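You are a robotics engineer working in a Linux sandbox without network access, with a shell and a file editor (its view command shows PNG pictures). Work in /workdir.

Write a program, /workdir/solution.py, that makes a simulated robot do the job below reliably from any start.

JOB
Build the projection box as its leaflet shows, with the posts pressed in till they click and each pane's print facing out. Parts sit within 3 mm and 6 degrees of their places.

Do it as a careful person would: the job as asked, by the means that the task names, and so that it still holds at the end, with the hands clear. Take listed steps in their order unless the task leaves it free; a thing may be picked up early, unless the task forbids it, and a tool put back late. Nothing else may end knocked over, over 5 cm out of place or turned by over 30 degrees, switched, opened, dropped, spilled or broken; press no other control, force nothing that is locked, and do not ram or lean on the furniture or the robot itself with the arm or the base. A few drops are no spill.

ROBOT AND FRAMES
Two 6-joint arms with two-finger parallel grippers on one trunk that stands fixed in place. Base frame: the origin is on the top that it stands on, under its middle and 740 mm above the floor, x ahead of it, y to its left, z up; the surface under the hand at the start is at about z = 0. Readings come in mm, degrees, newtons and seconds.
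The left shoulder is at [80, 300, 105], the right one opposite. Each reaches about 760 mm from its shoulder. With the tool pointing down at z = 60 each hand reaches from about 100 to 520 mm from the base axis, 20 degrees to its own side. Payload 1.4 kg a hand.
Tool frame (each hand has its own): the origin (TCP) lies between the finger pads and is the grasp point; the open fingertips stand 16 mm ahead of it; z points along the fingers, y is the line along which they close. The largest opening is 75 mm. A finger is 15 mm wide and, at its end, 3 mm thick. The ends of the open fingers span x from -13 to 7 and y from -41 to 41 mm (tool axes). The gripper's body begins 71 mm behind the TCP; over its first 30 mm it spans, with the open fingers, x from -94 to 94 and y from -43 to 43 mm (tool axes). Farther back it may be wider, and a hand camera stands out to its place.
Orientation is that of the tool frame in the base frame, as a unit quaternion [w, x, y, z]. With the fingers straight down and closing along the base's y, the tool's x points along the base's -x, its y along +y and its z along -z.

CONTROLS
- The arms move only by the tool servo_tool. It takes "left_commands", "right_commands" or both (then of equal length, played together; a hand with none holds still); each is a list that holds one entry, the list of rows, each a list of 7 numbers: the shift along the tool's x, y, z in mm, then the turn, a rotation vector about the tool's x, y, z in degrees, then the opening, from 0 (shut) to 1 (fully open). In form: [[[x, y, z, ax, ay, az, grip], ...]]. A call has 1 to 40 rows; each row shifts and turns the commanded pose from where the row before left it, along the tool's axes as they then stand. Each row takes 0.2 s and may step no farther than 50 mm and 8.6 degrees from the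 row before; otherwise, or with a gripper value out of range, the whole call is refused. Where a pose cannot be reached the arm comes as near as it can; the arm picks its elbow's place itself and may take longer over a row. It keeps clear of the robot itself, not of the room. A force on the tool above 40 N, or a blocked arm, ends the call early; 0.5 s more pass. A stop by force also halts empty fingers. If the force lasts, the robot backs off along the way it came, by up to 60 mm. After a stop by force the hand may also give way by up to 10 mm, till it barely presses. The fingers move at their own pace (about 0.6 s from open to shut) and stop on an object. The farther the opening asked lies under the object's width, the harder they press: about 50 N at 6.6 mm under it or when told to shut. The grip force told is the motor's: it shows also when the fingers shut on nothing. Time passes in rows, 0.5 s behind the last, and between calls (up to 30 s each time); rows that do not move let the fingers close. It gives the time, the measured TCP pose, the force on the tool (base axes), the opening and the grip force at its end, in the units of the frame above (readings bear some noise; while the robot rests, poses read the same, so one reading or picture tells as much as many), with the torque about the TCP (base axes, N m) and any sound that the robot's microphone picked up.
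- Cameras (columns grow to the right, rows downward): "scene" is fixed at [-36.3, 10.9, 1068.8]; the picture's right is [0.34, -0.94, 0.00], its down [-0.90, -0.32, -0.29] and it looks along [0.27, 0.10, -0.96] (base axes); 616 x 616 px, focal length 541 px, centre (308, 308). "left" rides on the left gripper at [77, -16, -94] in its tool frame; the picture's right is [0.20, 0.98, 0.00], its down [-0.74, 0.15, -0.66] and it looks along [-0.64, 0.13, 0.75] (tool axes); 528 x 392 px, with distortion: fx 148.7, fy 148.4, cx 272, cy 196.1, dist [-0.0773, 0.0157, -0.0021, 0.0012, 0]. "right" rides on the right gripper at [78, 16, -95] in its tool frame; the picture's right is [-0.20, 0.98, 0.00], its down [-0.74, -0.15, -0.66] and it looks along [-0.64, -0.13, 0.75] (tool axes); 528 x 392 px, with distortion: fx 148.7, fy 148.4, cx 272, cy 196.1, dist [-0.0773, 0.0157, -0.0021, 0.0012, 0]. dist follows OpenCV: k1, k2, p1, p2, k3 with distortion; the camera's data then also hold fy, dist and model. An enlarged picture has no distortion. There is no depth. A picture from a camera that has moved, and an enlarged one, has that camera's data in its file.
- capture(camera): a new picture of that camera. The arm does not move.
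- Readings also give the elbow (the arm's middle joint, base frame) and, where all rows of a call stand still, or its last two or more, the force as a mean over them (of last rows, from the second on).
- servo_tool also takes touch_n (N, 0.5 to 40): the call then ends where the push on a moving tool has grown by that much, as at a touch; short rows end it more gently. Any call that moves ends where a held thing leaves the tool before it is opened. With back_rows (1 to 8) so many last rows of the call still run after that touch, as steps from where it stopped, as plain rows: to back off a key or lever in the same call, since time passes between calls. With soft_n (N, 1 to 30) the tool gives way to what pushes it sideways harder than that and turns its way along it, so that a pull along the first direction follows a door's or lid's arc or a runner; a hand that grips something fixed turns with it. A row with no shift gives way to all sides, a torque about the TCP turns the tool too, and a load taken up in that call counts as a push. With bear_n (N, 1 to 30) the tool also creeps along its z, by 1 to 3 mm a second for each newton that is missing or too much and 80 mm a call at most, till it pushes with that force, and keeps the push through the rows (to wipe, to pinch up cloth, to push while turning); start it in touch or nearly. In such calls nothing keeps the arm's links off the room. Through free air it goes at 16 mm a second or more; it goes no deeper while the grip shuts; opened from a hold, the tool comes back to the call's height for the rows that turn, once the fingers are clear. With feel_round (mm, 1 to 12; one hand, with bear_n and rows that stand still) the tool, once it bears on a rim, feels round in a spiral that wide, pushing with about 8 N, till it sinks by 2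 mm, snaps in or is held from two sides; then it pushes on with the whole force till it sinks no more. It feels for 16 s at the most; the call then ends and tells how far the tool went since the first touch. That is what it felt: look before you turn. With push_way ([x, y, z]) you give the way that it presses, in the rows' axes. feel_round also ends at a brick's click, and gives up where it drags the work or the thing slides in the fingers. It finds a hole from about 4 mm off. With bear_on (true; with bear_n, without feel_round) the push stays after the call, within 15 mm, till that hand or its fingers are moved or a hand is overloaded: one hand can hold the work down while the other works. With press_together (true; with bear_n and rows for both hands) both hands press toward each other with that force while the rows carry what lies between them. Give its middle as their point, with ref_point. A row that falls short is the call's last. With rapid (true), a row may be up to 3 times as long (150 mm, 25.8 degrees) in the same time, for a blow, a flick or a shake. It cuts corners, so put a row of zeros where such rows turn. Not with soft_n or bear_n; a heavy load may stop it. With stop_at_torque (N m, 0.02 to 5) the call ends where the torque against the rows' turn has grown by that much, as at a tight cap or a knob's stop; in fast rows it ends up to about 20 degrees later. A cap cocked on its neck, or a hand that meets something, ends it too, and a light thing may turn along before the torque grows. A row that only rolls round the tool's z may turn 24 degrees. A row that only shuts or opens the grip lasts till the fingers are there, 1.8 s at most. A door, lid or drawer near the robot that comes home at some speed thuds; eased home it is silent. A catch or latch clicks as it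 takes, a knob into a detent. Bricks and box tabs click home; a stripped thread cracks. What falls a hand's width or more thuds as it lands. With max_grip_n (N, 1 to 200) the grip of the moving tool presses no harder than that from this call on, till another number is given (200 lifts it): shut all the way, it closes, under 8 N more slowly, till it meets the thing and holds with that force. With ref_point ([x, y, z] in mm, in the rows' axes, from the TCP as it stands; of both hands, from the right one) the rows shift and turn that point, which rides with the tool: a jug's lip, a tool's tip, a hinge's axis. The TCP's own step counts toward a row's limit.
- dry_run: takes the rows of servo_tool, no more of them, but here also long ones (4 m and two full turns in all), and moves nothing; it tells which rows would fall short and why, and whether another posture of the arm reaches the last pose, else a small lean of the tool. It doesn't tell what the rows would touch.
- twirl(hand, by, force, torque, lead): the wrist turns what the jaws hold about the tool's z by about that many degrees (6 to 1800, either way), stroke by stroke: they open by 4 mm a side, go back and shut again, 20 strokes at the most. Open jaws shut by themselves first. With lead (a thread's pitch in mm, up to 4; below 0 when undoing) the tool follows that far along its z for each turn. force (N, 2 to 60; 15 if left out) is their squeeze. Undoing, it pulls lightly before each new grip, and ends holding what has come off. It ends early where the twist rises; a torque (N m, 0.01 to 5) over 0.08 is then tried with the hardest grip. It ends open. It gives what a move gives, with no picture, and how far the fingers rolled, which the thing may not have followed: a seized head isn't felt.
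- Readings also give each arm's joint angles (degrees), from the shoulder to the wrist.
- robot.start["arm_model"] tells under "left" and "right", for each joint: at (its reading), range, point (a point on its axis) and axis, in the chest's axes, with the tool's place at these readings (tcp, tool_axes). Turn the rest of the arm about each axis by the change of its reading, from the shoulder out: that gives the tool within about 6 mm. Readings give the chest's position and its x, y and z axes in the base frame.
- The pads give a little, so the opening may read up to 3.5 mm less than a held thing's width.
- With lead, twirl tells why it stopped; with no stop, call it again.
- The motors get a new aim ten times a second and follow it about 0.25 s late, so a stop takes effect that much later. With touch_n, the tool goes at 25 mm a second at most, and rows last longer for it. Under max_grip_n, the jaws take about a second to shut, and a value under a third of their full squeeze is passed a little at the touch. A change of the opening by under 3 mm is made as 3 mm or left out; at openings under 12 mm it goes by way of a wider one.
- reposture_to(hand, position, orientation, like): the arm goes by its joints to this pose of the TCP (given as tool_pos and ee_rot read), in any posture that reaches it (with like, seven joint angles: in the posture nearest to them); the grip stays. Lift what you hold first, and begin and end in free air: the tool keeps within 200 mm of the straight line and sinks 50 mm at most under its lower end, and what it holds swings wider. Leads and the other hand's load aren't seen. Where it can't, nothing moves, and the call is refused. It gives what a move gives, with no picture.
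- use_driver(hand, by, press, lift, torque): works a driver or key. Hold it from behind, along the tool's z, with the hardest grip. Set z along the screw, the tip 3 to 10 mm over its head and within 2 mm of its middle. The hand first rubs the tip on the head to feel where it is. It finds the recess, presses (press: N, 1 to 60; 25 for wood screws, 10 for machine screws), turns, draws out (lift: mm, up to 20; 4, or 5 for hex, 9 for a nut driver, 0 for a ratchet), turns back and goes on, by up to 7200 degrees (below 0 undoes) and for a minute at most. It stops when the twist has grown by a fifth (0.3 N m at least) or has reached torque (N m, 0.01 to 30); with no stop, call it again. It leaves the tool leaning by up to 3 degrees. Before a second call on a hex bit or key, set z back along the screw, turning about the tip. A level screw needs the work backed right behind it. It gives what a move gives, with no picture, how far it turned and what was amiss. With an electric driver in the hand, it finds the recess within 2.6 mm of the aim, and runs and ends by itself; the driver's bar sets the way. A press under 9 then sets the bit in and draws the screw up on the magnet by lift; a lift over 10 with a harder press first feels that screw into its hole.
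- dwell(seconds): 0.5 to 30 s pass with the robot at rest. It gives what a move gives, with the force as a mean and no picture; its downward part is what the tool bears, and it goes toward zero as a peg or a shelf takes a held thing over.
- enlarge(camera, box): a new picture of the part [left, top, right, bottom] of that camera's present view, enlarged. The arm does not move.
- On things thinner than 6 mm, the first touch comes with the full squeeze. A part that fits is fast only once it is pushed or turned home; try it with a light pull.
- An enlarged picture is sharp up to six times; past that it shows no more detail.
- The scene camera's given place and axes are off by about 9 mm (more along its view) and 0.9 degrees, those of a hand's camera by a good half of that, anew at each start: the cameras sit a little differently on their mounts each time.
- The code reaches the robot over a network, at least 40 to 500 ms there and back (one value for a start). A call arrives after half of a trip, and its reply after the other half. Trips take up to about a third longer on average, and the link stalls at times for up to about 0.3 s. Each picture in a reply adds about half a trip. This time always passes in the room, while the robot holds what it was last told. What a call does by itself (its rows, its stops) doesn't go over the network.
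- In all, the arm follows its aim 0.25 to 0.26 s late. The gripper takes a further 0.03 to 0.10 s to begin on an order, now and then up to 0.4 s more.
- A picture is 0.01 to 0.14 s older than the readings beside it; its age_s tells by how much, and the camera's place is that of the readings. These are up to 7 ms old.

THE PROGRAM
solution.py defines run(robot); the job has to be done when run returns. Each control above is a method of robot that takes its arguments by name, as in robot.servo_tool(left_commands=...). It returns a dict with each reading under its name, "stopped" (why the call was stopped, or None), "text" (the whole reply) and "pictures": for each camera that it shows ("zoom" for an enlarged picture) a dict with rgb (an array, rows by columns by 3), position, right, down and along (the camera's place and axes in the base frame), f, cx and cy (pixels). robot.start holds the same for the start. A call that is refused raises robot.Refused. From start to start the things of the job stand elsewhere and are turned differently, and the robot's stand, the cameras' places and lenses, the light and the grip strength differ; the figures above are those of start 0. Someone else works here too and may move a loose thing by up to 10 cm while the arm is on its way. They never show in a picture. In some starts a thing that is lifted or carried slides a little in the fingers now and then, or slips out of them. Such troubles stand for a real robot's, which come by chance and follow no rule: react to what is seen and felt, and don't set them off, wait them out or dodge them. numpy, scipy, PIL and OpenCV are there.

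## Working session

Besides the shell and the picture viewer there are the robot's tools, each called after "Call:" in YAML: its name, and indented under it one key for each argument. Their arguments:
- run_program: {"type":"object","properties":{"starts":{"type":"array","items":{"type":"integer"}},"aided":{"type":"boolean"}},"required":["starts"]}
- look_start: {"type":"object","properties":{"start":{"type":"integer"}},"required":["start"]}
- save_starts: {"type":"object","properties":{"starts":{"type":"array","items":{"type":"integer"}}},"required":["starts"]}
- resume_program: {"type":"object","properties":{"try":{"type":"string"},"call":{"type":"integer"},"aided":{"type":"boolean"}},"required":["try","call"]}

Start 0 reads:
t: 0.0
left_tool_pos: [393.6, 293.9, 122.2]
left_ee_rot: [-0.008, -0.002, 1.0, -0.007]
left_ft_force: [-0.1, 0.1, 0.6]
left_wrist_torque: [0.04, -0.01, -0.03]
left_width: 75.0
left_finger_force: 0.1
left_joint angles: [0.5, 24.6, 0.0, 75.4, 80.9, 89.2, 0.7]
left_elbow: [190.0, 299.0, 344.8]
right_tool_pos: [397.7, -293.8, 125.5]
right_ee_rot: [-0.004, 0.002, 1.0, 0.005]
right_ft_force: [-0.2, 0.9, 0.6]
right_wrist_torque: [0.02, -0.06, -0.03]
right_width: 75.0
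right_finger_force: 0.1
right_joint angles: [0.6, 25.2, 0.0, 73.7, 81.7, 89.4, 0.8]
right_elbow: [192.9, -299.2, 344.0]
chest position: [0.0, -0.0, 105.0]
chest axes: [[1.0, 0.0, 0.0], [0.0, 1.0, 0.0], [0.0, 0.0, 1.0]]
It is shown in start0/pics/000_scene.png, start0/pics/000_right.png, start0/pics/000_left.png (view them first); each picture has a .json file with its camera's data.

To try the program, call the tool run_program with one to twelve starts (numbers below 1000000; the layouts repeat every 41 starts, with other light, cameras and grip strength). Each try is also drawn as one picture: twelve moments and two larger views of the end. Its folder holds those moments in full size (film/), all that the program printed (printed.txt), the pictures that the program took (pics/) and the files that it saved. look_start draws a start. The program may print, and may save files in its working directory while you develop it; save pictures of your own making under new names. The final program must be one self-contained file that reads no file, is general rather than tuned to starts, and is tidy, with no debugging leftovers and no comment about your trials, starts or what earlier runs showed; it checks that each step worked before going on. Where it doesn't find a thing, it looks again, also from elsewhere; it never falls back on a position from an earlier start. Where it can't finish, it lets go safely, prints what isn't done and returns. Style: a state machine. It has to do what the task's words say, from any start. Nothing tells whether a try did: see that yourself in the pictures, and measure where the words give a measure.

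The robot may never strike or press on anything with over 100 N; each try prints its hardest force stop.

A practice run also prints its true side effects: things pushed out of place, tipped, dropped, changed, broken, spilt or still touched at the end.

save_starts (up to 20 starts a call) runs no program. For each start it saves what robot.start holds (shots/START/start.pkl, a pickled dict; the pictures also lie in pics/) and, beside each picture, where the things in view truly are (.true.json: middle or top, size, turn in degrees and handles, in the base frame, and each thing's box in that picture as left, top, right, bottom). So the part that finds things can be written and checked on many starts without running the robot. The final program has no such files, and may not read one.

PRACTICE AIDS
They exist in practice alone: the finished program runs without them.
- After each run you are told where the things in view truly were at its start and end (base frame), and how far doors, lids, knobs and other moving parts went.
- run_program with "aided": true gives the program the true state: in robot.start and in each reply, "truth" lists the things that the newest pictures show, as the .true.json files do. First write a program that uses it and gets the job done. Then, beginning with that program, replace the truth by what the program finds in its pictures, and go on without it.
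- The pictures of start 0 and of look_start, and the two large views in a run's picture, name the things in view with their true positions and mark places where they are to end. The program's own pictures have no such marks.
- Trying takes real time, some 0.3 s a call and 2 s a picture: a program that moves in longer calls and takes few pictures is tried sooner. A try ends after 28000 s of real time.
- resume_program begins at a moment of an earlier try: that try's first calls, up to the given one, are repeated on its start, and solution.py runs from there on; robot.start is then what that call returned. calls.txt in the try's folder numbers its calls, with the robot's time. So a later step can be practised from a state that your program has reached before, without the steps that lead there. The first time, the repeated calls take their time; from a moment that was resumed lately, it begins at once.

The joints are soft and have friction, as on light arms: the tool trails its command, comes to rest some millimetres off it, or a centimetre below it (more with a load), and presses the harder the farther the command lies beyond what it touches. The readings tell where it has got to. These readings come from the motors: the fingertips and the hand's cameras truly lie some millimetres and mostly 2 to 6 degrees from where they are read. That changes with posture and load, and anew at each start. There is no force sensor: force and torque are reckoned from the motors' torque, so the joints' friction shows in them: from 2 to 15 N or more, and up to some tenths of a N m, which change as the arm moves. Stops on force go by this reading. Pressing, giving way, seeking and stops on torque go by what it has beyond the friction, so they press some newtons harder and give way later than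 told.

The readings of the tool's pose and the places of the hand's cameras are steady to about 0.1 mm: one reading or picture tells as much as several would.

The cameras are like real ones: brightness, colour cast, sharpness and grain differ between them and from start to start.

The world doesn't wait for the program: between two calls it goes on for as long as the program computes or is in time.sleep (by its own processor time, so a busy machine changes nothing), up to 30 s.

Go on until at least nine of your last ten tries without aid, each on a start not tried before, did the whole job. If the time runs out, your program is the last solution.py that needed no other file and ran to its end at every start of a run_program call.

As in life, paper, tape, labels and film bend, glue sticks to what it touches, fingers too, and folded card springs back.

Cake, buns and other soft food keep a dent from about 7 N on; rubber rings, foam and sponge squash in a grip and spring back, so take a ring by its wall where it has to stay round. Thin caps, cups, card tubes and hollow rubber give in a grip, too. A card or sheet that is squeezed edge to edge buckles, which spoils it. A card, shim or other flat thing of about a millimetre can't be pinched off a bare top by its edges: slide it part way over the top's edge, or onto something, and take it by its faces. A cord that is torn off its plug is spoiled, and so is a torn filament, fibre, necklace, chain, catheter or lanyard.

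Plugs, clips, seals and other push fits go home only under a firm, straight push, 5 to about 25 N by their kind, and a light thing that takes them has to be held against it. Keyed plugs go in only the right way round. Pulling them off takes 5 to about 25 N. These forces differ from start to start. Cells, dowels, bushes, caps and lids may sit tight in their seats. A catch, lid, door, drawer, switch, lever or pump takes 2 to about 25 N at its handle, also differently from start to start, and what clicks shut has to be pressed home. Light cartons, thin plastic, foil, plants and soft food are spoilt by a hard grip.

```bash
cd /workdir; ls -laR . | head -50; cat start0/pics/*.json; nproc; free -g; python3 -c "import cv2, scipy, numpy; print(cv2.__version__, scipy.__version__, numpy.__version__)"
```

```text
.:
total 16
drwxr-xr-x  4 agent agent 4096 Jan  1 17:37 .
drwxr-xr-x 22 root  root  4096 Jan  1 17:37 ..
drwxr-xr-x  2 agent agent 4096 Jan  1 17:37 pics
drwxr-xr-x  3 agent agent 4096 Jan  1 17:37 start0

./pics:
total 8
drwxr-xr-x 2 agent agent 4096 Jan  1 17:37 .
drwxr-xr-x 4 agent agent 4096 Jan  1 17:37 ..

./start0:
total 12
drwxr-xr-x 3 agent agent 4096 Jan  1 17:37 .
drwxr-xr-x 4 agent agent 4096 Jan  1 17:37 ..
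drwxr-xr-x 2 agent agent 4096 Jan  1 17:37 pics

./start0/pics:
total 1148
drwxr-xr-x 2 agent agent   4096 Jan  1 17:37 .
drwxr-xr-x 3 agent agent   4096 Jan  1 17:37 ..
-rw-r--r-- 1 agent agent    274 Jan  1  1970 000_left.json
-rw-r--r-- 1 agent agent 275117 Jan  1  1970 000_left.png
-rw-r--r-- 1 agent agent    275 Jan  1  1970 000_right.json
-rw-r--r-- 1 agent agent 249814 Jan  1  1970 000_right.png
-rw-r--r-- 1 agent agent    194 Jan  1  1970 000_scene.json
-rw-r--r-- 1 agent agent 624512 Jan  1  1970 000_scene.png
{"position": [319.2, 279.5, 216.5], "right": [-0.2061, 0.9784, -0.0109], "down": [0.7481, 0.1648, 0.6428], "along": [0.6307, 0.1243, -0.766], "f": 148.7, "cx": 272.0, "cy": 196.1, "fy": 148.4, "dist": [-0.0773, 0.0157, -0.0021, 0.0012, 0], "model": "radial", "age_s": 0.044}{"position": [321.2, -278.2, 221.8], "right": [0.2058, 0.9786, 0.008], "down": [0.7436, -0.1616, 0.6487], "along": [0.6362, -0.1275, -0.7609], "f": 148.7, "cx": 272.0, "cy": 196.1, "fy": 148.4, "dist": [-0.0773, 0.0157, -0.0021, 0.0012, 0], "model": "radial", "age_s": 0.037}{"position": [-36.3, 10.9, 1068.8], "right": [0.3352, -0.9421, 0.0], "down": [-0.9027, -0.3212, -0.2864], "along": [0.2698, 0.096, -0.9581], "f": 540.7, "cx": 308.0, "cy": 308.0, "age_s": 0.028}2
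               total        used        free      shared  buff/cache   available
Mem:               3           0           3           0           0           3
Swap:              0           0           0
4.12.0 1.16.1 2.3.5
```

View /workdir/start0/pics/000_scene.png

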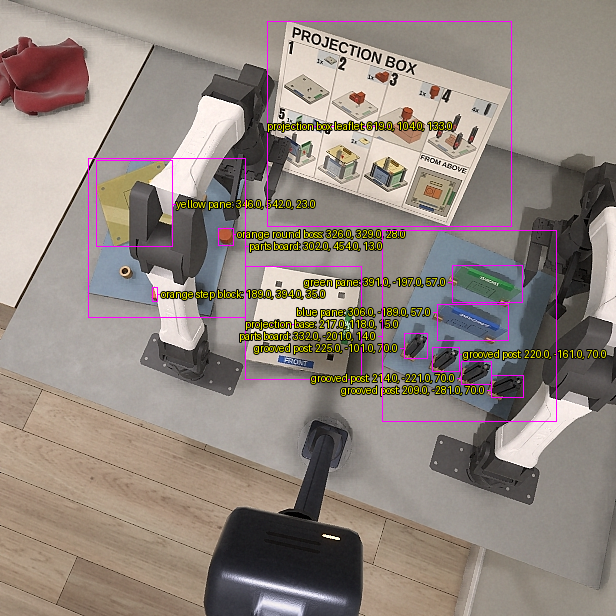

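View /workdir/start0/pics/000_right.png

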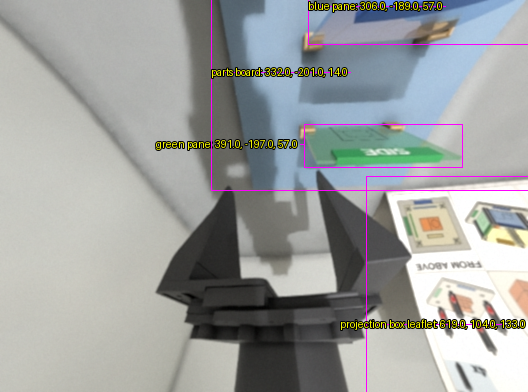

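View /workdir/start0/pics/000_left.png

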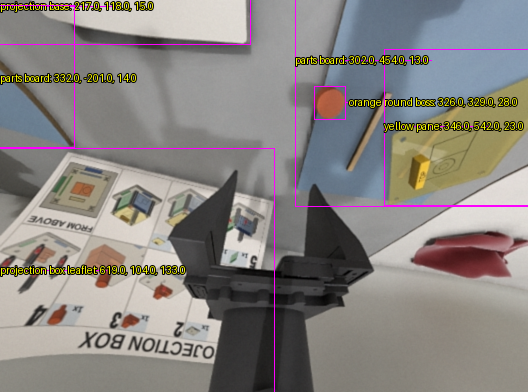

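Call:
save_starts:
  starts: [0,1,2,3,4,5,6,7,8,9,10,11,12,13,14,15,16,17,18,19]

```text
shots/0: start.pkl, pics/000_scene.true.json, pics/000_right.true.json, pics/000_left.true.json
shots/1: start.pkl, pics/000_scene.true.json, pics/000_right.true.json, pics/000_left.true.json
shots/2: start.pkl, pics/000_scene.true.json, pics/000_right.true.json, pics/000_left.true.json
shots/3: start.pkl, pics/000_scene.true.json, pics/000_right.true.json, pics/000_left.true.json
shots/4: start.pkl, pics/000_scene.true.json, pics/000_right.true.json, pics/000_left.true.json
shots/5: start.pkl, pics/000_scene.true.json, pics/000_right.true.json, pics/000_left.true.json
shots/6: start.pkl, pics/000_scene.true.json, pics/000_right.true.json, pics/000_left.true.json
shots/7: start.pkl, pics/000_scene.true.json, pics/000_right.true.json, pics/000_left.true.json
shots/8: start.pkl, pics/000_scene.true.json, pics/000_right.true.json, pics/000_left.true.json
shots/9: start.pkl, pics/000_scene.true.json, pics/000_right.true.json, pics/000_left.true.json
shots/10: start.pkl, pics/000_scene.true.json, pics/000_right.true.json, pics/000_left.true.json
shots/11: start.pkl, pics/000_scene.true.json, pics/000_right.true.json, pics/000_left.true.json
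shots/12: start.pkl, pics/000_scene.true.json, pics/000_right.true.json, pics/000_left.true.json
shots/13: start.pkl, pics/000_scene.true.json, pics/000_right.true.json, pics/000_left.true.json
shots/14: start.pkl, pics/000_scene.true.json, pics/000_right.true.json, pics/000_left.true.json
shots/15: start.pkl, pics/000_scene.true.json, pics/000_right.true.json, pics/000_left.true.json
shots/16: start.pkl, pics/000_scene.true.json, pics/000_right.true.json, pics/000_left.true.json
shots/17: start.pkl, pics/000_scene.true.json, pics/000_right.true.json, pics/000_left.true.json
shots/18: start.pkl, pics/000_scene.true.json, pics/000_right.true.json, pics/000_left.true.json
shots/19: start.pkl, pics/000_scene.true.json, pics/000_right.true.json, pics/000_left.true.json
```

Call:
look_start:
  start: 1

```text
t: 0.0
left_tool_pos: [397.2, 294.0, 117.6]
left_ee_rot: [-0.002, -0.002, 1.0, -0.004]
left_ft_force: [0.3, -0.1, 0.0]
left_wrist_torque: [0.01, -0.02, -0.02]
left_width: 74.9
left_finger_force: 0.1
left_joint angles: [0.7, 24.7, 0.0, 76.2, 79.3, 89.5, 0.8]
left_elbow: [190.1, 298.0, 345.0]
right_tool_pos: [398.0, -294.1, 124.9]
right_ee_rot: [-0.004, 0.003, 1.0, 0.006]
right_ft_force: [-0.7, -0.5, -0.5]
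right_wrist_torque: [0.01, -0.01, -0.02]
right_width: 74.9
right_finger_force: 0.0
right_joint angles: [0.6, 25.3, 0.0, 73.7, 81.5, 89.3, 0.8]
right_elbow: [192.9, -299.0, 344.2]
chest position: [-0.0, -0.2, 104.9]
chest axes: [[1.0, 0.0, 0.0], [0.0, 1.0, 0.0], [0.0, 0.0, 1.0]]
pictures: runs/002_start1/pics/000_scene.png, runs/002_start1/pics/000_right.png, runs/002_start1/pics/000_left.png
```

```bash
cd /workdir; ls shots/0 shots/0/pics; cat shots/0/pics/000_scene.true.json; echo; cat shots/0/pics/000_left.true.json; python3 -c "
import pickle
d=pickle.load(open('shots/0/start.pkl','rb'))
for k,v in d.items():
    if k=='pictures':
        for c,p in v.items(): print(c,{a:(b.shape if hasattr(b,'shape') and a=='rgb' else b) for a,b in p.items()})
    else: print(k,v)
"
```

```text
shots/0:
pics
start.pkl

shots/0/pics:
000_left.json
000_left.png
000_left.true.json
000_right.json
000_right.png
000_right.true.json
000_scene.json
000_scene.png
000_scene.true.json
{"time_s": 0.0, "things": [{"name": "projection base", "centre": [217.0, 118.0, 15.0], "size": [200.0, 200.0, 30.0], "yaw": -81.0, "tilt": 0, "foot_top_z": [0.0, 30.0], "box": [245, 266, 361, 379]}, {"name": "orange step block", "centre": [189.0, 394.0, 35.0], "size": [72.0, 48.0, 54.0], "yaw": -72.0, "tilt": 0, "foot_top_z": [8.0, 62.0], "box": [152, 287, 157, 301]}, {"name": "orange round boss", "centre": [326.0, 329.0, 28.0], "size": [28.0, 28.0, 40.0], "yaw": 105.0, "tilt": 0, "foot_top_z": [8.0, 48.0], "box": [218, 228, 233, 245]}, {"name": "blue pane", "centre": [306.0, -189.0, 57.0], "size": [119.0, 7.0, 98.0], "yaw": -95.0, "tilt": 2, "foot_top_z": [8.0, 106.0], "box": [437, 304, 508, 340]}, {"name": "green pane", "centre": [391.0, -197.0, 57.0], "size": [119.0, 7.0, 98.0], "yaw": -95.0, "tilt": 2, "foot_top_z":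 [8.0, 106.0], "box": [452, 265, 522, 302]}, {"name": "yellow pane", "centre": [346.0, 542.0, 23.0], "size": [158.0, 158.0, 21.0], "yaw": -139.0, "tilt": 5, "foot_top_z": [3.0, 43.0], "box": [96, 160, 172, 246]}, {"name": "grooved post", "centre": [225.0, -101.0, 70.0], "size": [20.0, 20.0, 124.0], "yaw": -95.0, "tilt": 0, "foot_top_z": [8.0, 132.0], "box": [404, 333, 427, 358]}, {"name": "grooved post", "centre": [220.0, -161.0, 70.0], "size": [20.0, 20.0, 124.0], "yaw": -95.0, "tilt": 0, "foot_top_z": [8.0, 132.0], "box": [432, 347, 459, 371]}, {"name": "grooved post", "centre": [214.0, -221.0, 70.0], "size": [20.0, 20.0, 124.0], "yaw": -95.0, "tilt": 0, "foot_top_z": [8.0, 132.0], "box": [461, 361, 491, 384]}, {"name": "grooved post", "centre": [209.0, -281.0, 70.0], "size": [20.0, 20.0, 124.0], "yaw": -95.0, "tilt": 0, "foot_top_z": [8.0, 132.0], "box": [491, 375, 523, 397]}, {"name": "parts board", "centre": [332.0, -201.0, 14.0], "size": [260.0, 320.0, 28.0], "yaw": -95.0, "tilt": 0, "foot_top_z": [0.0, 28.0], "box": [382, 230, 556, 421]}, {"name": "parts board", "centre": [302.0, 454.0, 13.0], "size": [260.0, 320.0, 26.0], "yaw": -81.0, "tilt": 0, "foot_top_z": [0.0, 26.0], "box": [88, 158, 245, 317]}, {"name": "projection box leaflet", "centre": [619.0, 104.0, 133.0], "size": [420.0, 193.0, 265.0], "yaw": -91.0, "tilt": 0, "foot_top_z": [0.0, 265.0], "box": [267, 21, 511, 226]}]}
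{"time_s": 0.0, "things": [{"name": "projection base", "centre": [217.0, 118.0, 15.0], "size": [200.0, 200.0, 30.0], "yaw": -81.0, "tilt": 0, "foot_top_z": [0.0, 30.0], "box": [-12, -51, 250, 44]}, {"name": "orange step block", "centre": [189.0, 394.0, 35.0], "size": [72.0, 48.0, 54.0], "yaw": -72.0, "tilt": 0, "foot_top_z": [8.0, 62.0]}, {"name": "orange round boss", "centre": [326.0, 329.0, 28.0], "size": [28.0, 28.0, 40.0], "yaw": 105.0, "tilt": 0, "foot_top_z": [8.0, 48.0], "box": [314, 86, 345, 119]}, {"name": "blue pane", "centre": [306.0, -189.0, 57.0], "size": [119.0, 7.0, 98.0], "yaw": -95.0, "tilt": 2, "foot_top_z": [8.0, 106.0]}, {"name": "green pane", "centre": [391.0, -197.0, 57.0], "size": [119.0, 7.0, 98.0], "yaw": -95.0, "tilt": 2, "foot_top_z": [8.0, 106.0]}, {"name": "yellow pane", "centre": [346.0, 542.0, 23.0], "size": [158.0, 158.0, 21.0], "yaw": -139.0, "tilt": 5, "foot_top_z": [3.0, 43.0], "box": [384, 49, 594, 205]}, {"name": "grooved post", "centre": [225.0, -101.0, 70.0], "size": [20.0, 20.0, 124.0], "yaw": -95.0, "tilt": 0, "foot_top_z": [8.0, 132.0]}, {"name": "grooved post", "centre": [220.0, -161.0, 70.0], "size": [20.0, 20.0, 124.0], "yaw": -95.0, "tilt": 0, "foot_top_z": [8.0, 132.0]}, {"name": "grooved post", "centre": [214.0, -221.0, 70.0], "size": [20.0, 20.0, 124.0], "yaw": -95.0, "tilt": 0, "foot_top_z": [8.0, 132.0]}, {"name": "grooved post", "centre": [209.0, -281.0, 70.0], "size": [20.0, 20.0, 124.0], "yaw": -95.0, "tilt": 0, "foot_top_z": [8.0, 132.0]}, {"name": "parts board", "centre": [332.0, -201.0, 14.0], "size": [260.0, 320.0, 28.0], "yaw": -95.0, "tilt": 0, "foot_top_z": [0.0, 28.0], "box": [-61, 5, 74, 147]}, {"name": "parts board", "centre": [302.0, 454.0, 13.0], "size": [260.0, 320.0, 26.0], "yaw": -81.0, "tilt": 0, "foot_top_z":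 [0.0, 26.0], "box": [295, -84, 647, 206]}, {"name": "projection box leaflet", "centre": [619.0, 104.0, 133.0], "size": [420.0, 193.0, 265.0], "yaw": -91.0, "tilt": 0, "foot_top_z": [0.0, 265.0], "box": [-62, 148, 274, 395]}]}stopped None
text t: 0.0
left_tool_pos: [393.6, 293.9, 122.2]
left_ee_rot: [-0.008, -0.002, 1.0, -0.007]
left_ft_force: [-0.1, 0.1, 0.6]
left_wrist_torque: [0.04, -0.01, -0.03]
left_width: 75.0
left_finger_force: 0.1
left_joint angles: [0.5, 24.6, 0.0, 75.4, 80.9, 89.2, 0.7]
left_elbow: [190.0, 299.0, 344.8]
right_tool_pos: [397.7, -293.8, 125.5]
right_ee_rot: [-0.004, 0.002, 1.0, 0.005]
right_ft_force: [-0.2, 0.9, 0.6]
right_wrist_torque: [0.02, -0.06, -0.03]
right_width: 75.0
right_finger_force: 0.1
right_joint angles: [0.6, 25.2, 0.0, 73.7, 81.7, 89.4, 0.8]
right_elbow: [192.9, -299.2, 344.0]
chest position: [0.0, -0.0, 105.0]
chest axes: [[1.0, 0.0, 0.0], [0.0, 1.0, 0.0], [0.0, 0.0, 1.0]]
t 0.0
left_tool_pos [393.6, 293.9, 122.2]
left_ee_rot [-0.008, -0.002, 1.0, -0.007]
left_ft_force [-0.1, 0.1, 0.6]
left_wrist_torque [0.04, -0.01, -0.03]
left_width 75.0
left_finger_force 0.1
left_joint angles [0.5, 24.6, 0.0, 75.4, 80.9, 89.2, 0.7]
left_elbow [190.0, 299.0, 344.8]
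right_tool_pos [397.7, -293.8, 125.5]
right_ee_rot [-0.004, 0.002, 1.0, 0.005]
right_ft_force [-0.2, 0.9, 0.6]
right_wrist_torque [0.02, -0.06, -0.03]
right_width 75.0
right_finger_force 0.1
right_joint angles [0.6, 25.2, 0.0, 73.7, 81.7, 89.4, 0.8]
right_elbow [192.9, -299.2, 344.0]
chest position [0.0, -0.0, 105.0]
chest axes [[1.0, 0.0, 0.0], [0.0, 1.0, 0.0], [0.0, 0.0, 1.0]]
scene {'position': array([ -36.3,   10.9, 1068.8]), 'right': array([ 0.3352, -0.9421,  0.    ]), 'down': array([-0.9027, -0.3212, -0.2864]), 'along': array([ 0.2698,  0.096 , -0.9581]), 'f': 540.7, 'cx': 308.0, 'cy': 308.0, 'age_s': 0.028, 'rgb': (616, 616, 3)}
right {'position': array([ 321.2, -278.2,  221.8]), 'right': array([0.2058, 0.9786, 0.008 ]), 'down': array([ 0.7436, -0.1616,  0.6487]), 'along': array([ 0.6362, -0.1275, -0.7609]), 'f': 148.7, 'cx': 272.0, 'cy': 196.1, 'fy': 148.4, 'dist': array([-0.0773,  0.0157, -0.0021,  0.0012,  0.    ]), 'model': 'radial', 'age_s': 0.037, 'rgb': (392, 528, 3)}
left {'position': array([319.2, 279.5, 216.5]), 'right': array([-0.2061,  0.9784, -0.0109]), 'down': array([0.7481, 0.1648, 0.6428]), 'along': array([ 0.6307,  0.1243, -0.766 ]), 'f': 148.7, 'cx': 272.0, 'cy': 196.1, 'fy': 148.4, 'dist': array([-0.0773,  0.0157, -0.0021,  0.0012,  0.    ]), 'model': 'radial', 'age_s': 0.044, 'rgb': (392, 528, 3)}
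arm_model {'left': {'at': [0.53, 24.58, 0.0, 75.41, 80.94, 89.21, 0.7], 'range': [[-148.0, 173.0], [-88.0, 118.0], [0.0, 0.0], [2.0, 175.0], [-88.0, 88.0], [2.0, 178.0], [-118.0, 118.0]], 'point': [[60.0, 300.0, -40.9], [80.0, 299.8, 0.0], [80.0, 299.8, 0.0], [189.8, 298.8, 240.1], [441.5, 296.4, 256.7], [479.8, 296.1, 182.1], [439.7, 296.0, 147.4]], 'axis': [[0.0, 0.0, -1.0], [0.0093, 1.0, 0.0], [0.0, 0.0, 0.0], [0.0093, 1.0, 0.0], [0.0093, 1.0, 0.0], [0.9998, -0.0093, -0.0163], [0.0164, 0.0136, 0.9998]], 'slides': [False, False, False, False, False, False, False], 'tcp': [393.6, 294.1, 17.2], 'tool_axes': [[-0.9999, -0.0028, 0.0164], [-0.0031, 0.9999, -0.0136], [-0.0164, -0.0136, -0.9998]]}, 'right': {'at': [0.63, 25.23, 0.0, 73.66, 81.65, 89.38, 0.81], 'range': [[-148.0, 173.0], [-88.0, 118.0], [0.0, 0.0], [2.0, 175.0], [-88.0, 88.0], [2.0, 178.0], [-118.0, 118.0]], 'point': [[60.0, -300.0, -40.9], [80.0, -299.8, 0.0], [80.0, -299.8, 0.0], [192.5, -298.5, 238.9], [443.8, -295.8, 260.3], [482.6, -295.4, 185.9], [442.8, -295.4, 151.0]], 'axis': [[0.0, 0.0, 1.0], [-0.0109, 0.9999, 0.0], [0.0, 0.0, 0.0], [-0.0109, 0.9999, 0.0], [-0.0109, 0.9999, 0.0], [-0.9999, -0.0109, 0.0094], [-0.0095, 0.0108, -0.9999]], 'slides': [False, False, False, False, False, False, False], 'tcp': [397.6, -293.9, 20.4], 'tool_axes': [[-1.0, 0.0032, 0.0096], [0.0033, 0.9999, 0.0108], [-0.0095, 0.0108, -0.9999]]}}
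```

View /workdir/runs/002_start1/pics/000_scene.png

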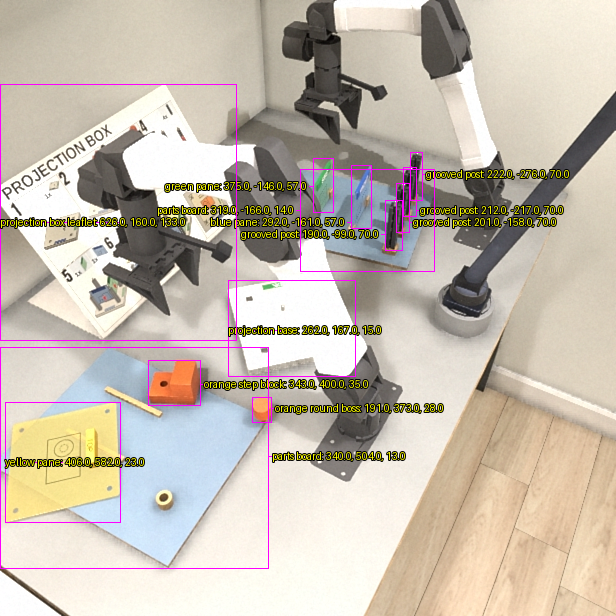

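Call:
save_starts:
  starts: [20,21,22,23,24,25,26,27,28,29,30,31,32,33,34,35,36,37,38,39]

```text
shots/20: start.pkl, pics/000_scene.true.json, pics/000_right.true.json, pics/000_left.true.json
shots/21: start.pkl, pics/000_scene.true.json, pics/000_right.true.json, pics/000_left.true.json
shots/22: start.pkl, pics/000_scene.true.json, pics/000_right.true.json, pics/000_left.true.json
shots/23: start.pkl, pics/000_scene.true.json, pics/000_right.true.json, pics/000_left.true.json
shots/24: start.pkl, pics/000_scene.true.json, pics/000_right.true.json, pics/000_left.true.json
shots/25: start.pkl, pics/000_scene.true.json, pics/000_right.true.json, pics/000_left.true.json
shots/26: start.pkl, pics/000_scene.true.json, pics/000_right.true.json, pics/000_left.true.json
shots/27: start.pkl, pics/000_scene.true.json, pics/000_right.true.json, pics/000_left.true.json
shots/28: start.pkl, pics/000_scene.true.json, pics/000_right.true.json, pics/000_left.true.json
shots/29: start.pkl, pics/000_scene.true.json, pics/000_right.true.json, pics/000_left.true.json
shots/30: start.pkl, pics/000_scene.true.json, pics/000_right.true.json, pics/000_left.true.json
shots/31: start.pkl, pics/000_scene.true.json, pics/000_right.true.json, pics/000_left.true.json
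shots/32: start.pkl, pics/000_scene.true.json, pics/000_right.true.json, pics/000_left.true.json
shots/33: start.pkl, pics/000_scene.true.json, pics/000_right.true.json, pics/000_left.true.json
shots/34: start.pkl, pics/000_scene.true.json, pics/000_right.true.json, pics/000_left.true.json
shots/35: start.pkl, pics/000_scene.true.json, pics/000_right.true.json, pics/000_left.true.json
shots/36: start.pkl, pics/000_scene.true.json, pics/000_right.true.json, pics/000_left.true.json
shots/37: start.pkl, pics/000_scene.true.json, pics/000_right.true.json, pics/000_left.true.json
shots/38: start.pkl, pics/000_scene.true.json, pics/000_right.true.json, pics/000_left.true.json
shots/39: start.pkl, pics/000_scene.true.json, pics/000_right.true.json, pics/000_left.true.json
```

Call:
save_starts:
  starts: [40,41,42,43,44,45,82,83]

```text
shots/40: start.pkl, pics/000_scene.true.json, pics/000_right.true.json, pics/000_left.true.json
shots/41: start.pkl, pics/000_scene.true.json, pics/000_right.true.json, pics/000_left.true.json
shots/42: start.pkl, pics/000_scene.true.json, pics/000_right.true.json, pics/000_left.true.json
shots/43: start.pkl, pics/000_scene.true.json, pics/000_right.true.json, pics/000_left.true.json
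shots/44: start.pkl, pics/000_scene.true.json, pics/000_right.true.json, pics/000_left.true.json
shots/45: start.pkl, pics/000_scene.true.json, pics/000_right.true.json, pics/000_left.true.json
shots/82: start.pkl, pics/000_scene.true.json, pics/000_right.true.json, pics/000_left.true.json
shots/83: start.pkl, pics/000_scene.true.json, pics/000_right.true.json, pics/000_left.true.json
```

```bash
cd /workdir; mkdir -p tmp; cat > tools.py <<'E'
import pickle, json, numpy as np, cv2
def load(s): return pickle.load(open(f'/workdir/shots/{s}/start.pkl','rb'))
def truth(s): return json.load(open(f'/workdir/shots/{s}/pics/000_scene.true.json'))['things']
def sheet(ims, cols, out, size=None):
    ims=[cv2.resize(i,size,interpolation=cv2.INTER_AREA) if size else i for i in ims]
    h=max(i.shape[0] for i in ims); w=max(i.shape[1] for i in ims)
    rows=(len(ims)+cols-1)//cols
    S=np.zeros((rows*h,cols*w,3),np.uint8)
    for k,i in enumerate(ims): S[k//cols*h:k//cols*h+i.shape[0],k%cols*w:k%cols*w+i.shape[1]]=i
    cv2.imwrite(out,S[:,:,::-1])
E
python3 -c "
from tools import *
ims=[]
for s in range(12):
    d=load(s); im=d['pictures']['scene']['rgb'].copy(); cv2.putText(im,str(s),(5,30),0,1,(255,0,0),2); ims.append(im)
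sheet(ims,4,'tmp/s0.png',(480,480))
for s in list(range(46))+[82,83]:
    d=load(s); p=d['pictures']['scene']; print(s,p['position'],p['along'],p['f'],p['rgb'].shape, d['chest position'], d['pictures']['left']['f'],d['pictures']['left']['rgb'].shape)
"
```

```text
0 [ -36.3   10.9 1068.8] [ 0.2698  0.096  -0.9581] 540.7 (616, 616, 3) [0.0, -0.0, 105.0] 148.7 (392, 528, 3)
1 [-149.6  815.1  821.3] [ 0.3601 -0.606  -0.7092] 613.0 (616, 616, 3) [-0.0, -0.2, 104.9] 148.7 (392, 528, 3)
2 [ -52.5  252.3 1415.8] [ 0.2076 -0.0809 -0.9749] 774.1 (616, 616, 3) [-0.2, -0.1, 105.0] 148.7 (392, 528, 3)
3 [ 101.7  192.6 1076. ] [ 0.0886 -0.1408 -0.9861] 503.6 (616, 616, 3) [-0.1, 0.1, 105.0] 148.7 (392, 528, 3)
4 [   5.6  234.7 1100.1] [ 0.2331 -0.1933 -0.9531] 598.0 (616, 616, 3) [-0.1, 0.1, 105.0] 148.7 (392, 528, 3)
5 [  35.9  283.2 1042.7] [ 0.1629 -0.1882 -0.9685] 549.3 (616, 616, 3) [0.0, 0.1, 104.9] 148.7 (392, 528, 3)
6 [  51.4  336.4 1037.4] [ 0.2078 -0.3176 -0.9252] 598.9 (616, 616, 3) [0.0, -0.3, 105.1] 148.7 (392, 528, 3)
7 [  60.8  178.4 1100.9] [ 0.2051 -0.1688 -0.9641] 600.4 (616, 616, 3) [-0.1, -0.0, 105.0] 148.7 (392, 528, 3)
8 [ -86.2   52.4 1437.5] [ 0.2273  0.0804 -0.9705] 692.0 (616, 616, 3) [0.0, -0.1, 105.0] 148.7 (392, 528, 3)
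9 [ -41.2 -697.5  963.6] [ 0.2707  0.4324 -0.8601] 642.5 (616, 616, 3) [0.0, 0.0, 104.9] 148.7 (392, 528, 3)
10 [-202.4  412.2 1372. ] [ 0.3302 -0.1836 -0.9259] 766.8 (616, 616, 3) [-0.2, -0.1, 105.0] 148.7 (392, 528, 3)
11 [ -85.7   20.6 1045.4] [ 0.3514  0.1561 -0.9231] 500.3 (616, 616, 3) [-0.1, -0.1, 105.2] 148.7 (392, 528, 3)
12 [  49.9  248.1 1063.3] [ 0.1266 -0.1773 -0.976 ] 471.3 (616, 616, 3) [0.2, 0.0, 104.8] 148.7 (392, 528, 3)
13 [ -71.1  353.9 1413.5] [ 0.2464 -0.0907 -0.9649] 760.0 (616, 616, 3) [-0.0, -0.0, 105.2] 148.7 (392, 528, 3)
14 [  22.7  161.4 1131.8] [ 0.1879  0.0092 -0.9821] 523.4 (616, 616, 3) [-0.1, -0.1, 105.0] 148.7 (392, 528, 3)
15 [  99.9  411.  1041. ] [ 0.118  -0.3212 -0.9396] 489.2 (616, 616, 3) [-0.1, 0.1, 104.8] 148.7 (392, 528, 3)
16 [-178.2  734.1 1217.4] [ 0.3068 -0.4528 -0.8371] 788.6 (616, 616, 3) [0.0, -0.1, 104.9] 148.7 (392, 528, 3)
17 [ -21.5 -383.  1092.9] [ 0.1833  0.2117 -0.96  ] 516.1 (616, 616, 3) [-0.1, -0.2, 105.0] 148.7 (392, 528, 3)
18 [  79.8  153.  1076.3] [ 0.1495 -0.0279 -0.9884] 559.9 (616, 616, 3) [0.2, 0.0, 105.2] 148.7 (392, 528, 3)
19 [-215.2  942.6 1512.1] [ 0.2999 -0.4855 -0.8212] 846.2 (616, 616, 3) [0.2, 0.1, 105.0] 148.7 (392, 528, 3)
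20 [  31.7  352.  1081.4] [ 0.1827 -0.1979 -0.963 ] 575.7 (616, 616, 3) [0.0, -0.1, 104.8] 148.7 (392, 528, 3)
21 [ -69.8 -197.7 1374.6] [ 0.2388  0.2434 -0.9401] 846.2 (616, 616, 3) [0.0, 0.0, 105.0] 148.7 (392, 528, 3)
22 [-141.7 1143.7  423.5] [ 0.3506 -0.9088 -0.2262] 846.2 (616, 616, 3) [-0.1, -0.1, 105.0] 148.7 (392, 528, 3)
23 [-224.1 1331.2 1288.3] [ 0.282  -0.6772 -0.6796] 846.2 (616, 616, 3) [-0.0, -0.1, 105.0] 148.7 (392, 528, 3)
24 [  -5.2  197.8 1070.5] [ 0.298  -0.1665 -0.9399] 566.4 (616, 616, 3) [-0.1, -0.1, 104.9] 148.7 (392, 528, 3)
25 [  82.9  454.  1050.9] [ 0.104  -0.3126 -0.9442] 527.3 (616, 616, 3) [0.1, 0.1, 105.0] 148.7 (392, 528, 3)
26 [-181.8 -301.1  909.7] [ 0.4577  0.4174 -0.7851] 631.8 (616, 616, 3) [-0.0, 0.1, 105.0] 148.7 (392, 528, 3)
27 [  26.7  452.5 1049.2] [ 0.1459 -0.2704 -0.9516] 479.1 (616, 616, 3) [-0.1, 0.1, 105.1] 148.7 (392, 528, 3)
28 [-130.2  142.1 1057.6] [ 0.4146  0.086  -0.9059] 478.9 (616, 616, 3) [-0.1, -0.1, 105.1] 148.7 (392, 528, 3)
29 [-956.  1318.5 1562.6] [ 0.554  -0.5353 -0.6376] 846.2 (616, 616, 3) [-0.2, -0.1, 105.0] 148.7 (392, 528, 3)
30 [-293.   433.   726.2] [ 0.5079 -0.6167 -0.6014] 549.3 (616, 616, 3) [0.0, -0.0, 104.9] 148.7 (392, 528, 3)
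31 [  18.4  -36.7 1096.6] [ 0.1986 -0.0861 -0.9763] 550.5 (616, 616, 3) [-0.1, -0.1, 105.1] 148.7 (392, 528, 3)
32 [-461.8 1153.9 1342.3] [ 0.437  -0.5646 -0.7002] 846.2 (616, 616, 3) [0.1, -0.2, 105.1] 148.7 (392, 528, 3)
33 [-213.5  473.2  773.6] [ 0.4546 -0.5878 -0.6692] 563.3 (616, 616, 3) [-0.1, 0.1, 105.1] 148.7 (392, 528, 3)
34 [-131.8  -21.1 1417.2] [ 0.2621  0.1179 -0.9578] 715.1 (616, 616, 3) [-0.2, 0.1, 105.1] 148.7 (392, 528, 3)
35 [  66.    61.4 1079.2] [ 0.1303 -0.1931 -0.9725] 491.1 (616, 616, 3) [0.0, 0.1, 105.0] 148.7 (392, 528, 3)
36 [ -69.   -47.6 1074.5] [ 0.2662  0.2306 -0.9359] 485.1 (616, 616, 3) [0.1, 0.1, 105.0] 148.7 (392, 528, 3)
37 [-1302.6  1678.7   589.7] [ 0.711  -0.6751 -0.1966] 846.2 (616, 616, 3) [-0.0, -0.2, 105.2] 148.7 (392, 528, 3)
38 [-148.2 -303.1  886. ] [ 0.4179  0.4198 -0.8057] 644.8 (616, 616, 3) [-0.1, 0.2, 105.0] 148.7 (392, 528, 3)
39 [-426.3 1321.4 1158.8] [ 0.3921 -0.6959 -0.6017] 846.2 (616, 616, 3) [0.0, -0.0, 104.8] 148.7 (392, 528, 3)
40 [  31.  -329.4 1089.8] [ 0.2005  0.0873 -0.9758] 525.6 (616, 616, 3) [0.0, 0.2, 105.0] 148.7 (392, 528, 3)
41 [  37.2    1.3 1086.9] [ 0.2004  0.078  -0.9766] 515.6 (616, 616, 3) [-0.0, 0.1, 105.0] 148.7 (392, 528, 3)
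42 [-454.3  926.5 1037.5] [ 0.5537 -0.5145 -0.6548] 846.2 (616, 616, 3) [-0.0, -0.1, 105.1] 148.7 (392, 528, 3)
43 [ -53.   190.7 1054.4] [ 0.2839 -0.0571 -0.9571] 543.0 (616, 616, 3) [0.0, 0.0, 105.0] 148.7 (392, 528, 3)
44 [ -54.8  185.2 1039. ] [ 0.2505 -0.1519 -0.9561] 551.0 (616, 616, 3) [-0.1, 0.1, 104.9] 148.7 (392, 528, 3)
45 [  46.3  228.7 1110.3] [ 0.1582 -0.1952 -0.9679] 545.6 (616, 616, 3) [0.1, -0.1, 105.1] 148.7 (392, 528, 3)
82 [ -11.7  251.2 1089.2] [ 0.2988 -0.0952 -0.9496] 560.2 (616, 616, 3) [0.1, -0.1, 104.8] 148.7 (392, 528, 3)
83 [-637.1 1704.  1557.2] [ 0.4127 -0.6578 -0.6301] 846.2 (616, 616, 3) [-0.0, -0.1, 105.0] 148.7 (392, 528, 3)
```

View /workdir/tmp/s0.png

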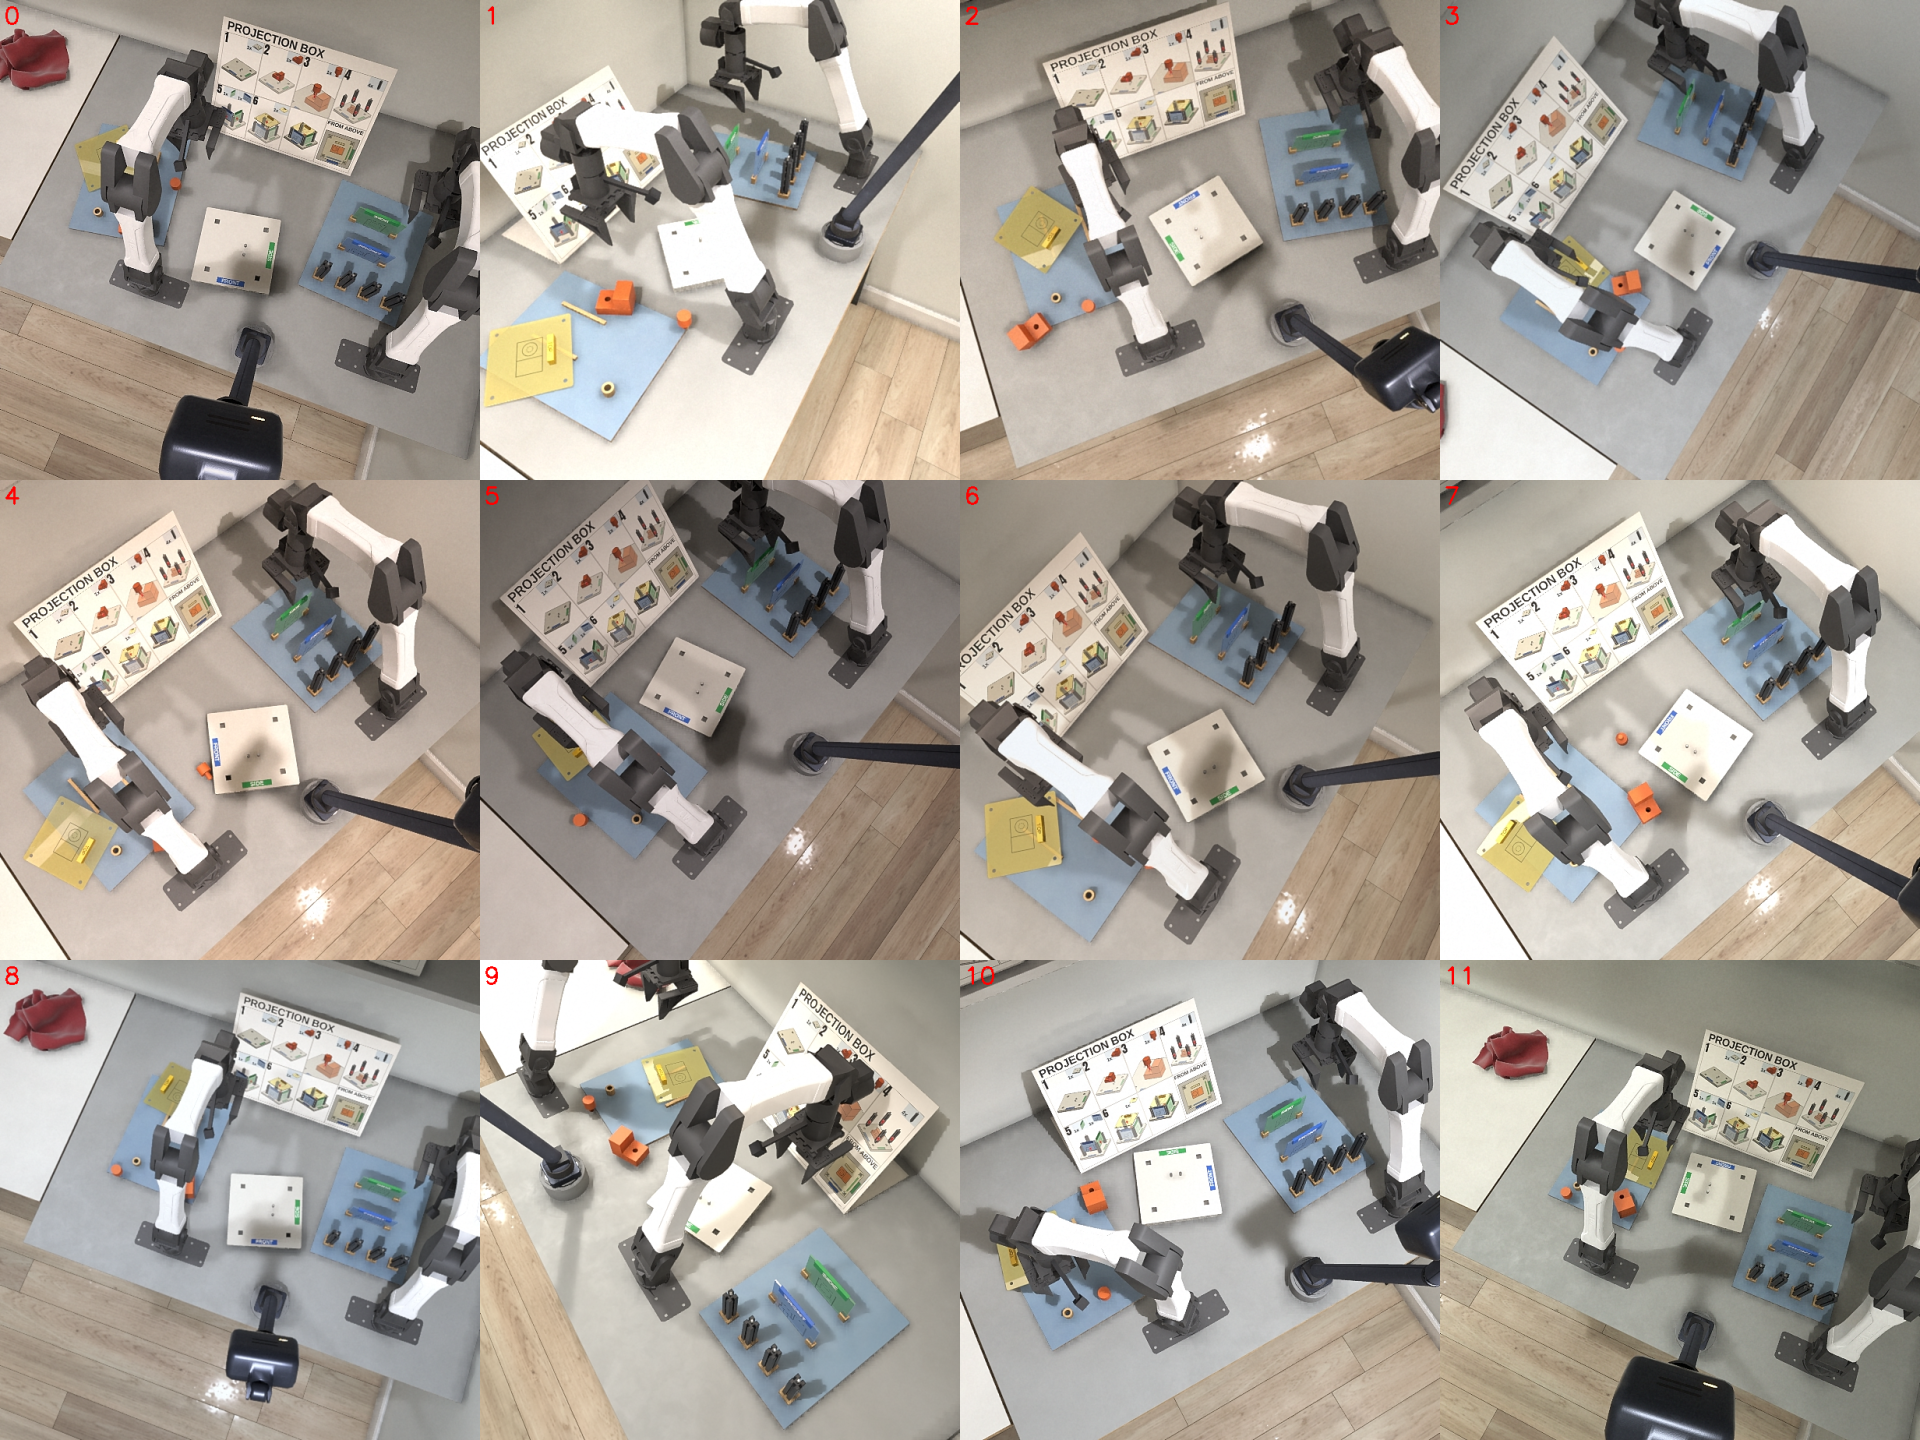

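```bash
cd /workdir; python3 -c "
from tools import *
for s in list(range(46))+[82,83]:
    T={}
    for c in ['scene','left','right']:
      for t in json.load(open(f'/workdir/shots/{s}/pics/000_{c}.true.json'))['things']:
        T[(t['name'],tuple(t['centre']))]=t
    o=[]
    for (n,_),t in T.items():
        if n in('grooved post',): continue
        nn={'projection base':'base','orange step block':'blk','orange round boss':'boss','blue pane':'B','green pane':'G','yellow pane':'Y','parts board':'pb','projection box leaflet':'L'}.get(n,n)
        if nn=='pb' and t['centre'][1]>0: continue
        o.append('%s %d,%d,%d y%d%s'%(nn,*t['centre'],t['yaw'],' t%d'%t['tilt'] if t['tilt'] else ''))
    print(s,' | '.join(o))
"
```

```text
0 base 217,118,15 y-81 | blk 189,394,35 y-72 | boss 326,329,28 y105 | B 306,-189,57 y-95 t2 | G 391,-197,57 y-95 t2 | Y 346,542,23 y-139 t5 | pb 332,-201,14 y-95 | L 619,104,133 y-91
1 base 262,167,15 y-45 | blk 343,400,35 y-153 | boss 191,373,28 y86 | B 292,-161,57 y-80 t2 | G 375,-146,57 y-80 t2 | Y 406,582,23 y133 t5 | pb 319,-166,14 y-80 | L 626,160,133 y-90
2 base 281,103,15 y101 | blk 197,561,35 y108 t13 | boss 203,419,28 y-135 | B 298,-206,57 y-101 t2 | G 381,-223,57 y-101 t2 | Y 425,476,25 y126 t5 | pb 322,-221,14 y-101 | L 626,110,133 y-90
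3 base 206,60,15 y-91 | blk 272,242,35 y-136 t11 | boss 198,382,28 y17 | B 310,-260,57 y-81 t2 | G 394,-247,57 y-81 t2 | Y 419,305,25 y171 t6 | pb 338,-266,14 y-81 | L 626,60,133 y-90
4 base 203,38,15 y147 | blk 181,324,35 y-29 | boss 230,161,14 y-93 t90 | B 308,-259,57 y-89 t2 | G 393,-258,57 y-89 t2 | Y 305,495,19 y114 | pb 335,-269,14 y-89 | L 624,72,133 y-88
5 base 331,51,15 y-166 | blk 273,279,35 y-62 | boss 308,464,20 y-119 | B 319,-298,57 y-91 t2 | G 403,-300,57 y-91 t4 | Y 466,335,21 y83 t7 | pb 345,-309,14 y-91 | L 626,10,133 y-90
6 base 210,67,15 y153 | blk 189,286,34 y128 t11 | boss 303,330,28 y-179 | B 330,-245,57 y-90 t2 | G 415,-245,57 y-90 t2 | Y 450,419,26 y135 t5 | pb 356,-255,14 y-90 | L 626,60,133 y-90
7 base 246,4,15 y105 | blk 208,188,34 y-6 t13 | boss 368,137,20 y69 t180 | B 324,-280,57 y-90 t2 | G 404,-280,57 y-90 t4 | Y 316,461,20 y-73 t5 | pb 347,-290,14 y-90 | L 625,22,133 y-90
8 base 231,91,15 y-73 | blk 224,322,35 y-160 | boss 194,511,28 y144 | B 298,-181,57 y-91 t2 | G 383,-182,57 y-91 t2 | Y 478,436,22 y-8 t7 | pb 324,-191,14 y-91 | L 626,118,133 y-91Traceback (most recent call last):
  File "<string>", line 13, in <module>
    o.append('%s %d,%d,%d y%d%s'%(nn,*t['centre'],t['yaw'],' t%d'%t['tilt'] if t['tilt'] else ''))
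                                                  ~^^^^^^^
KeyError: 'yaw'
```

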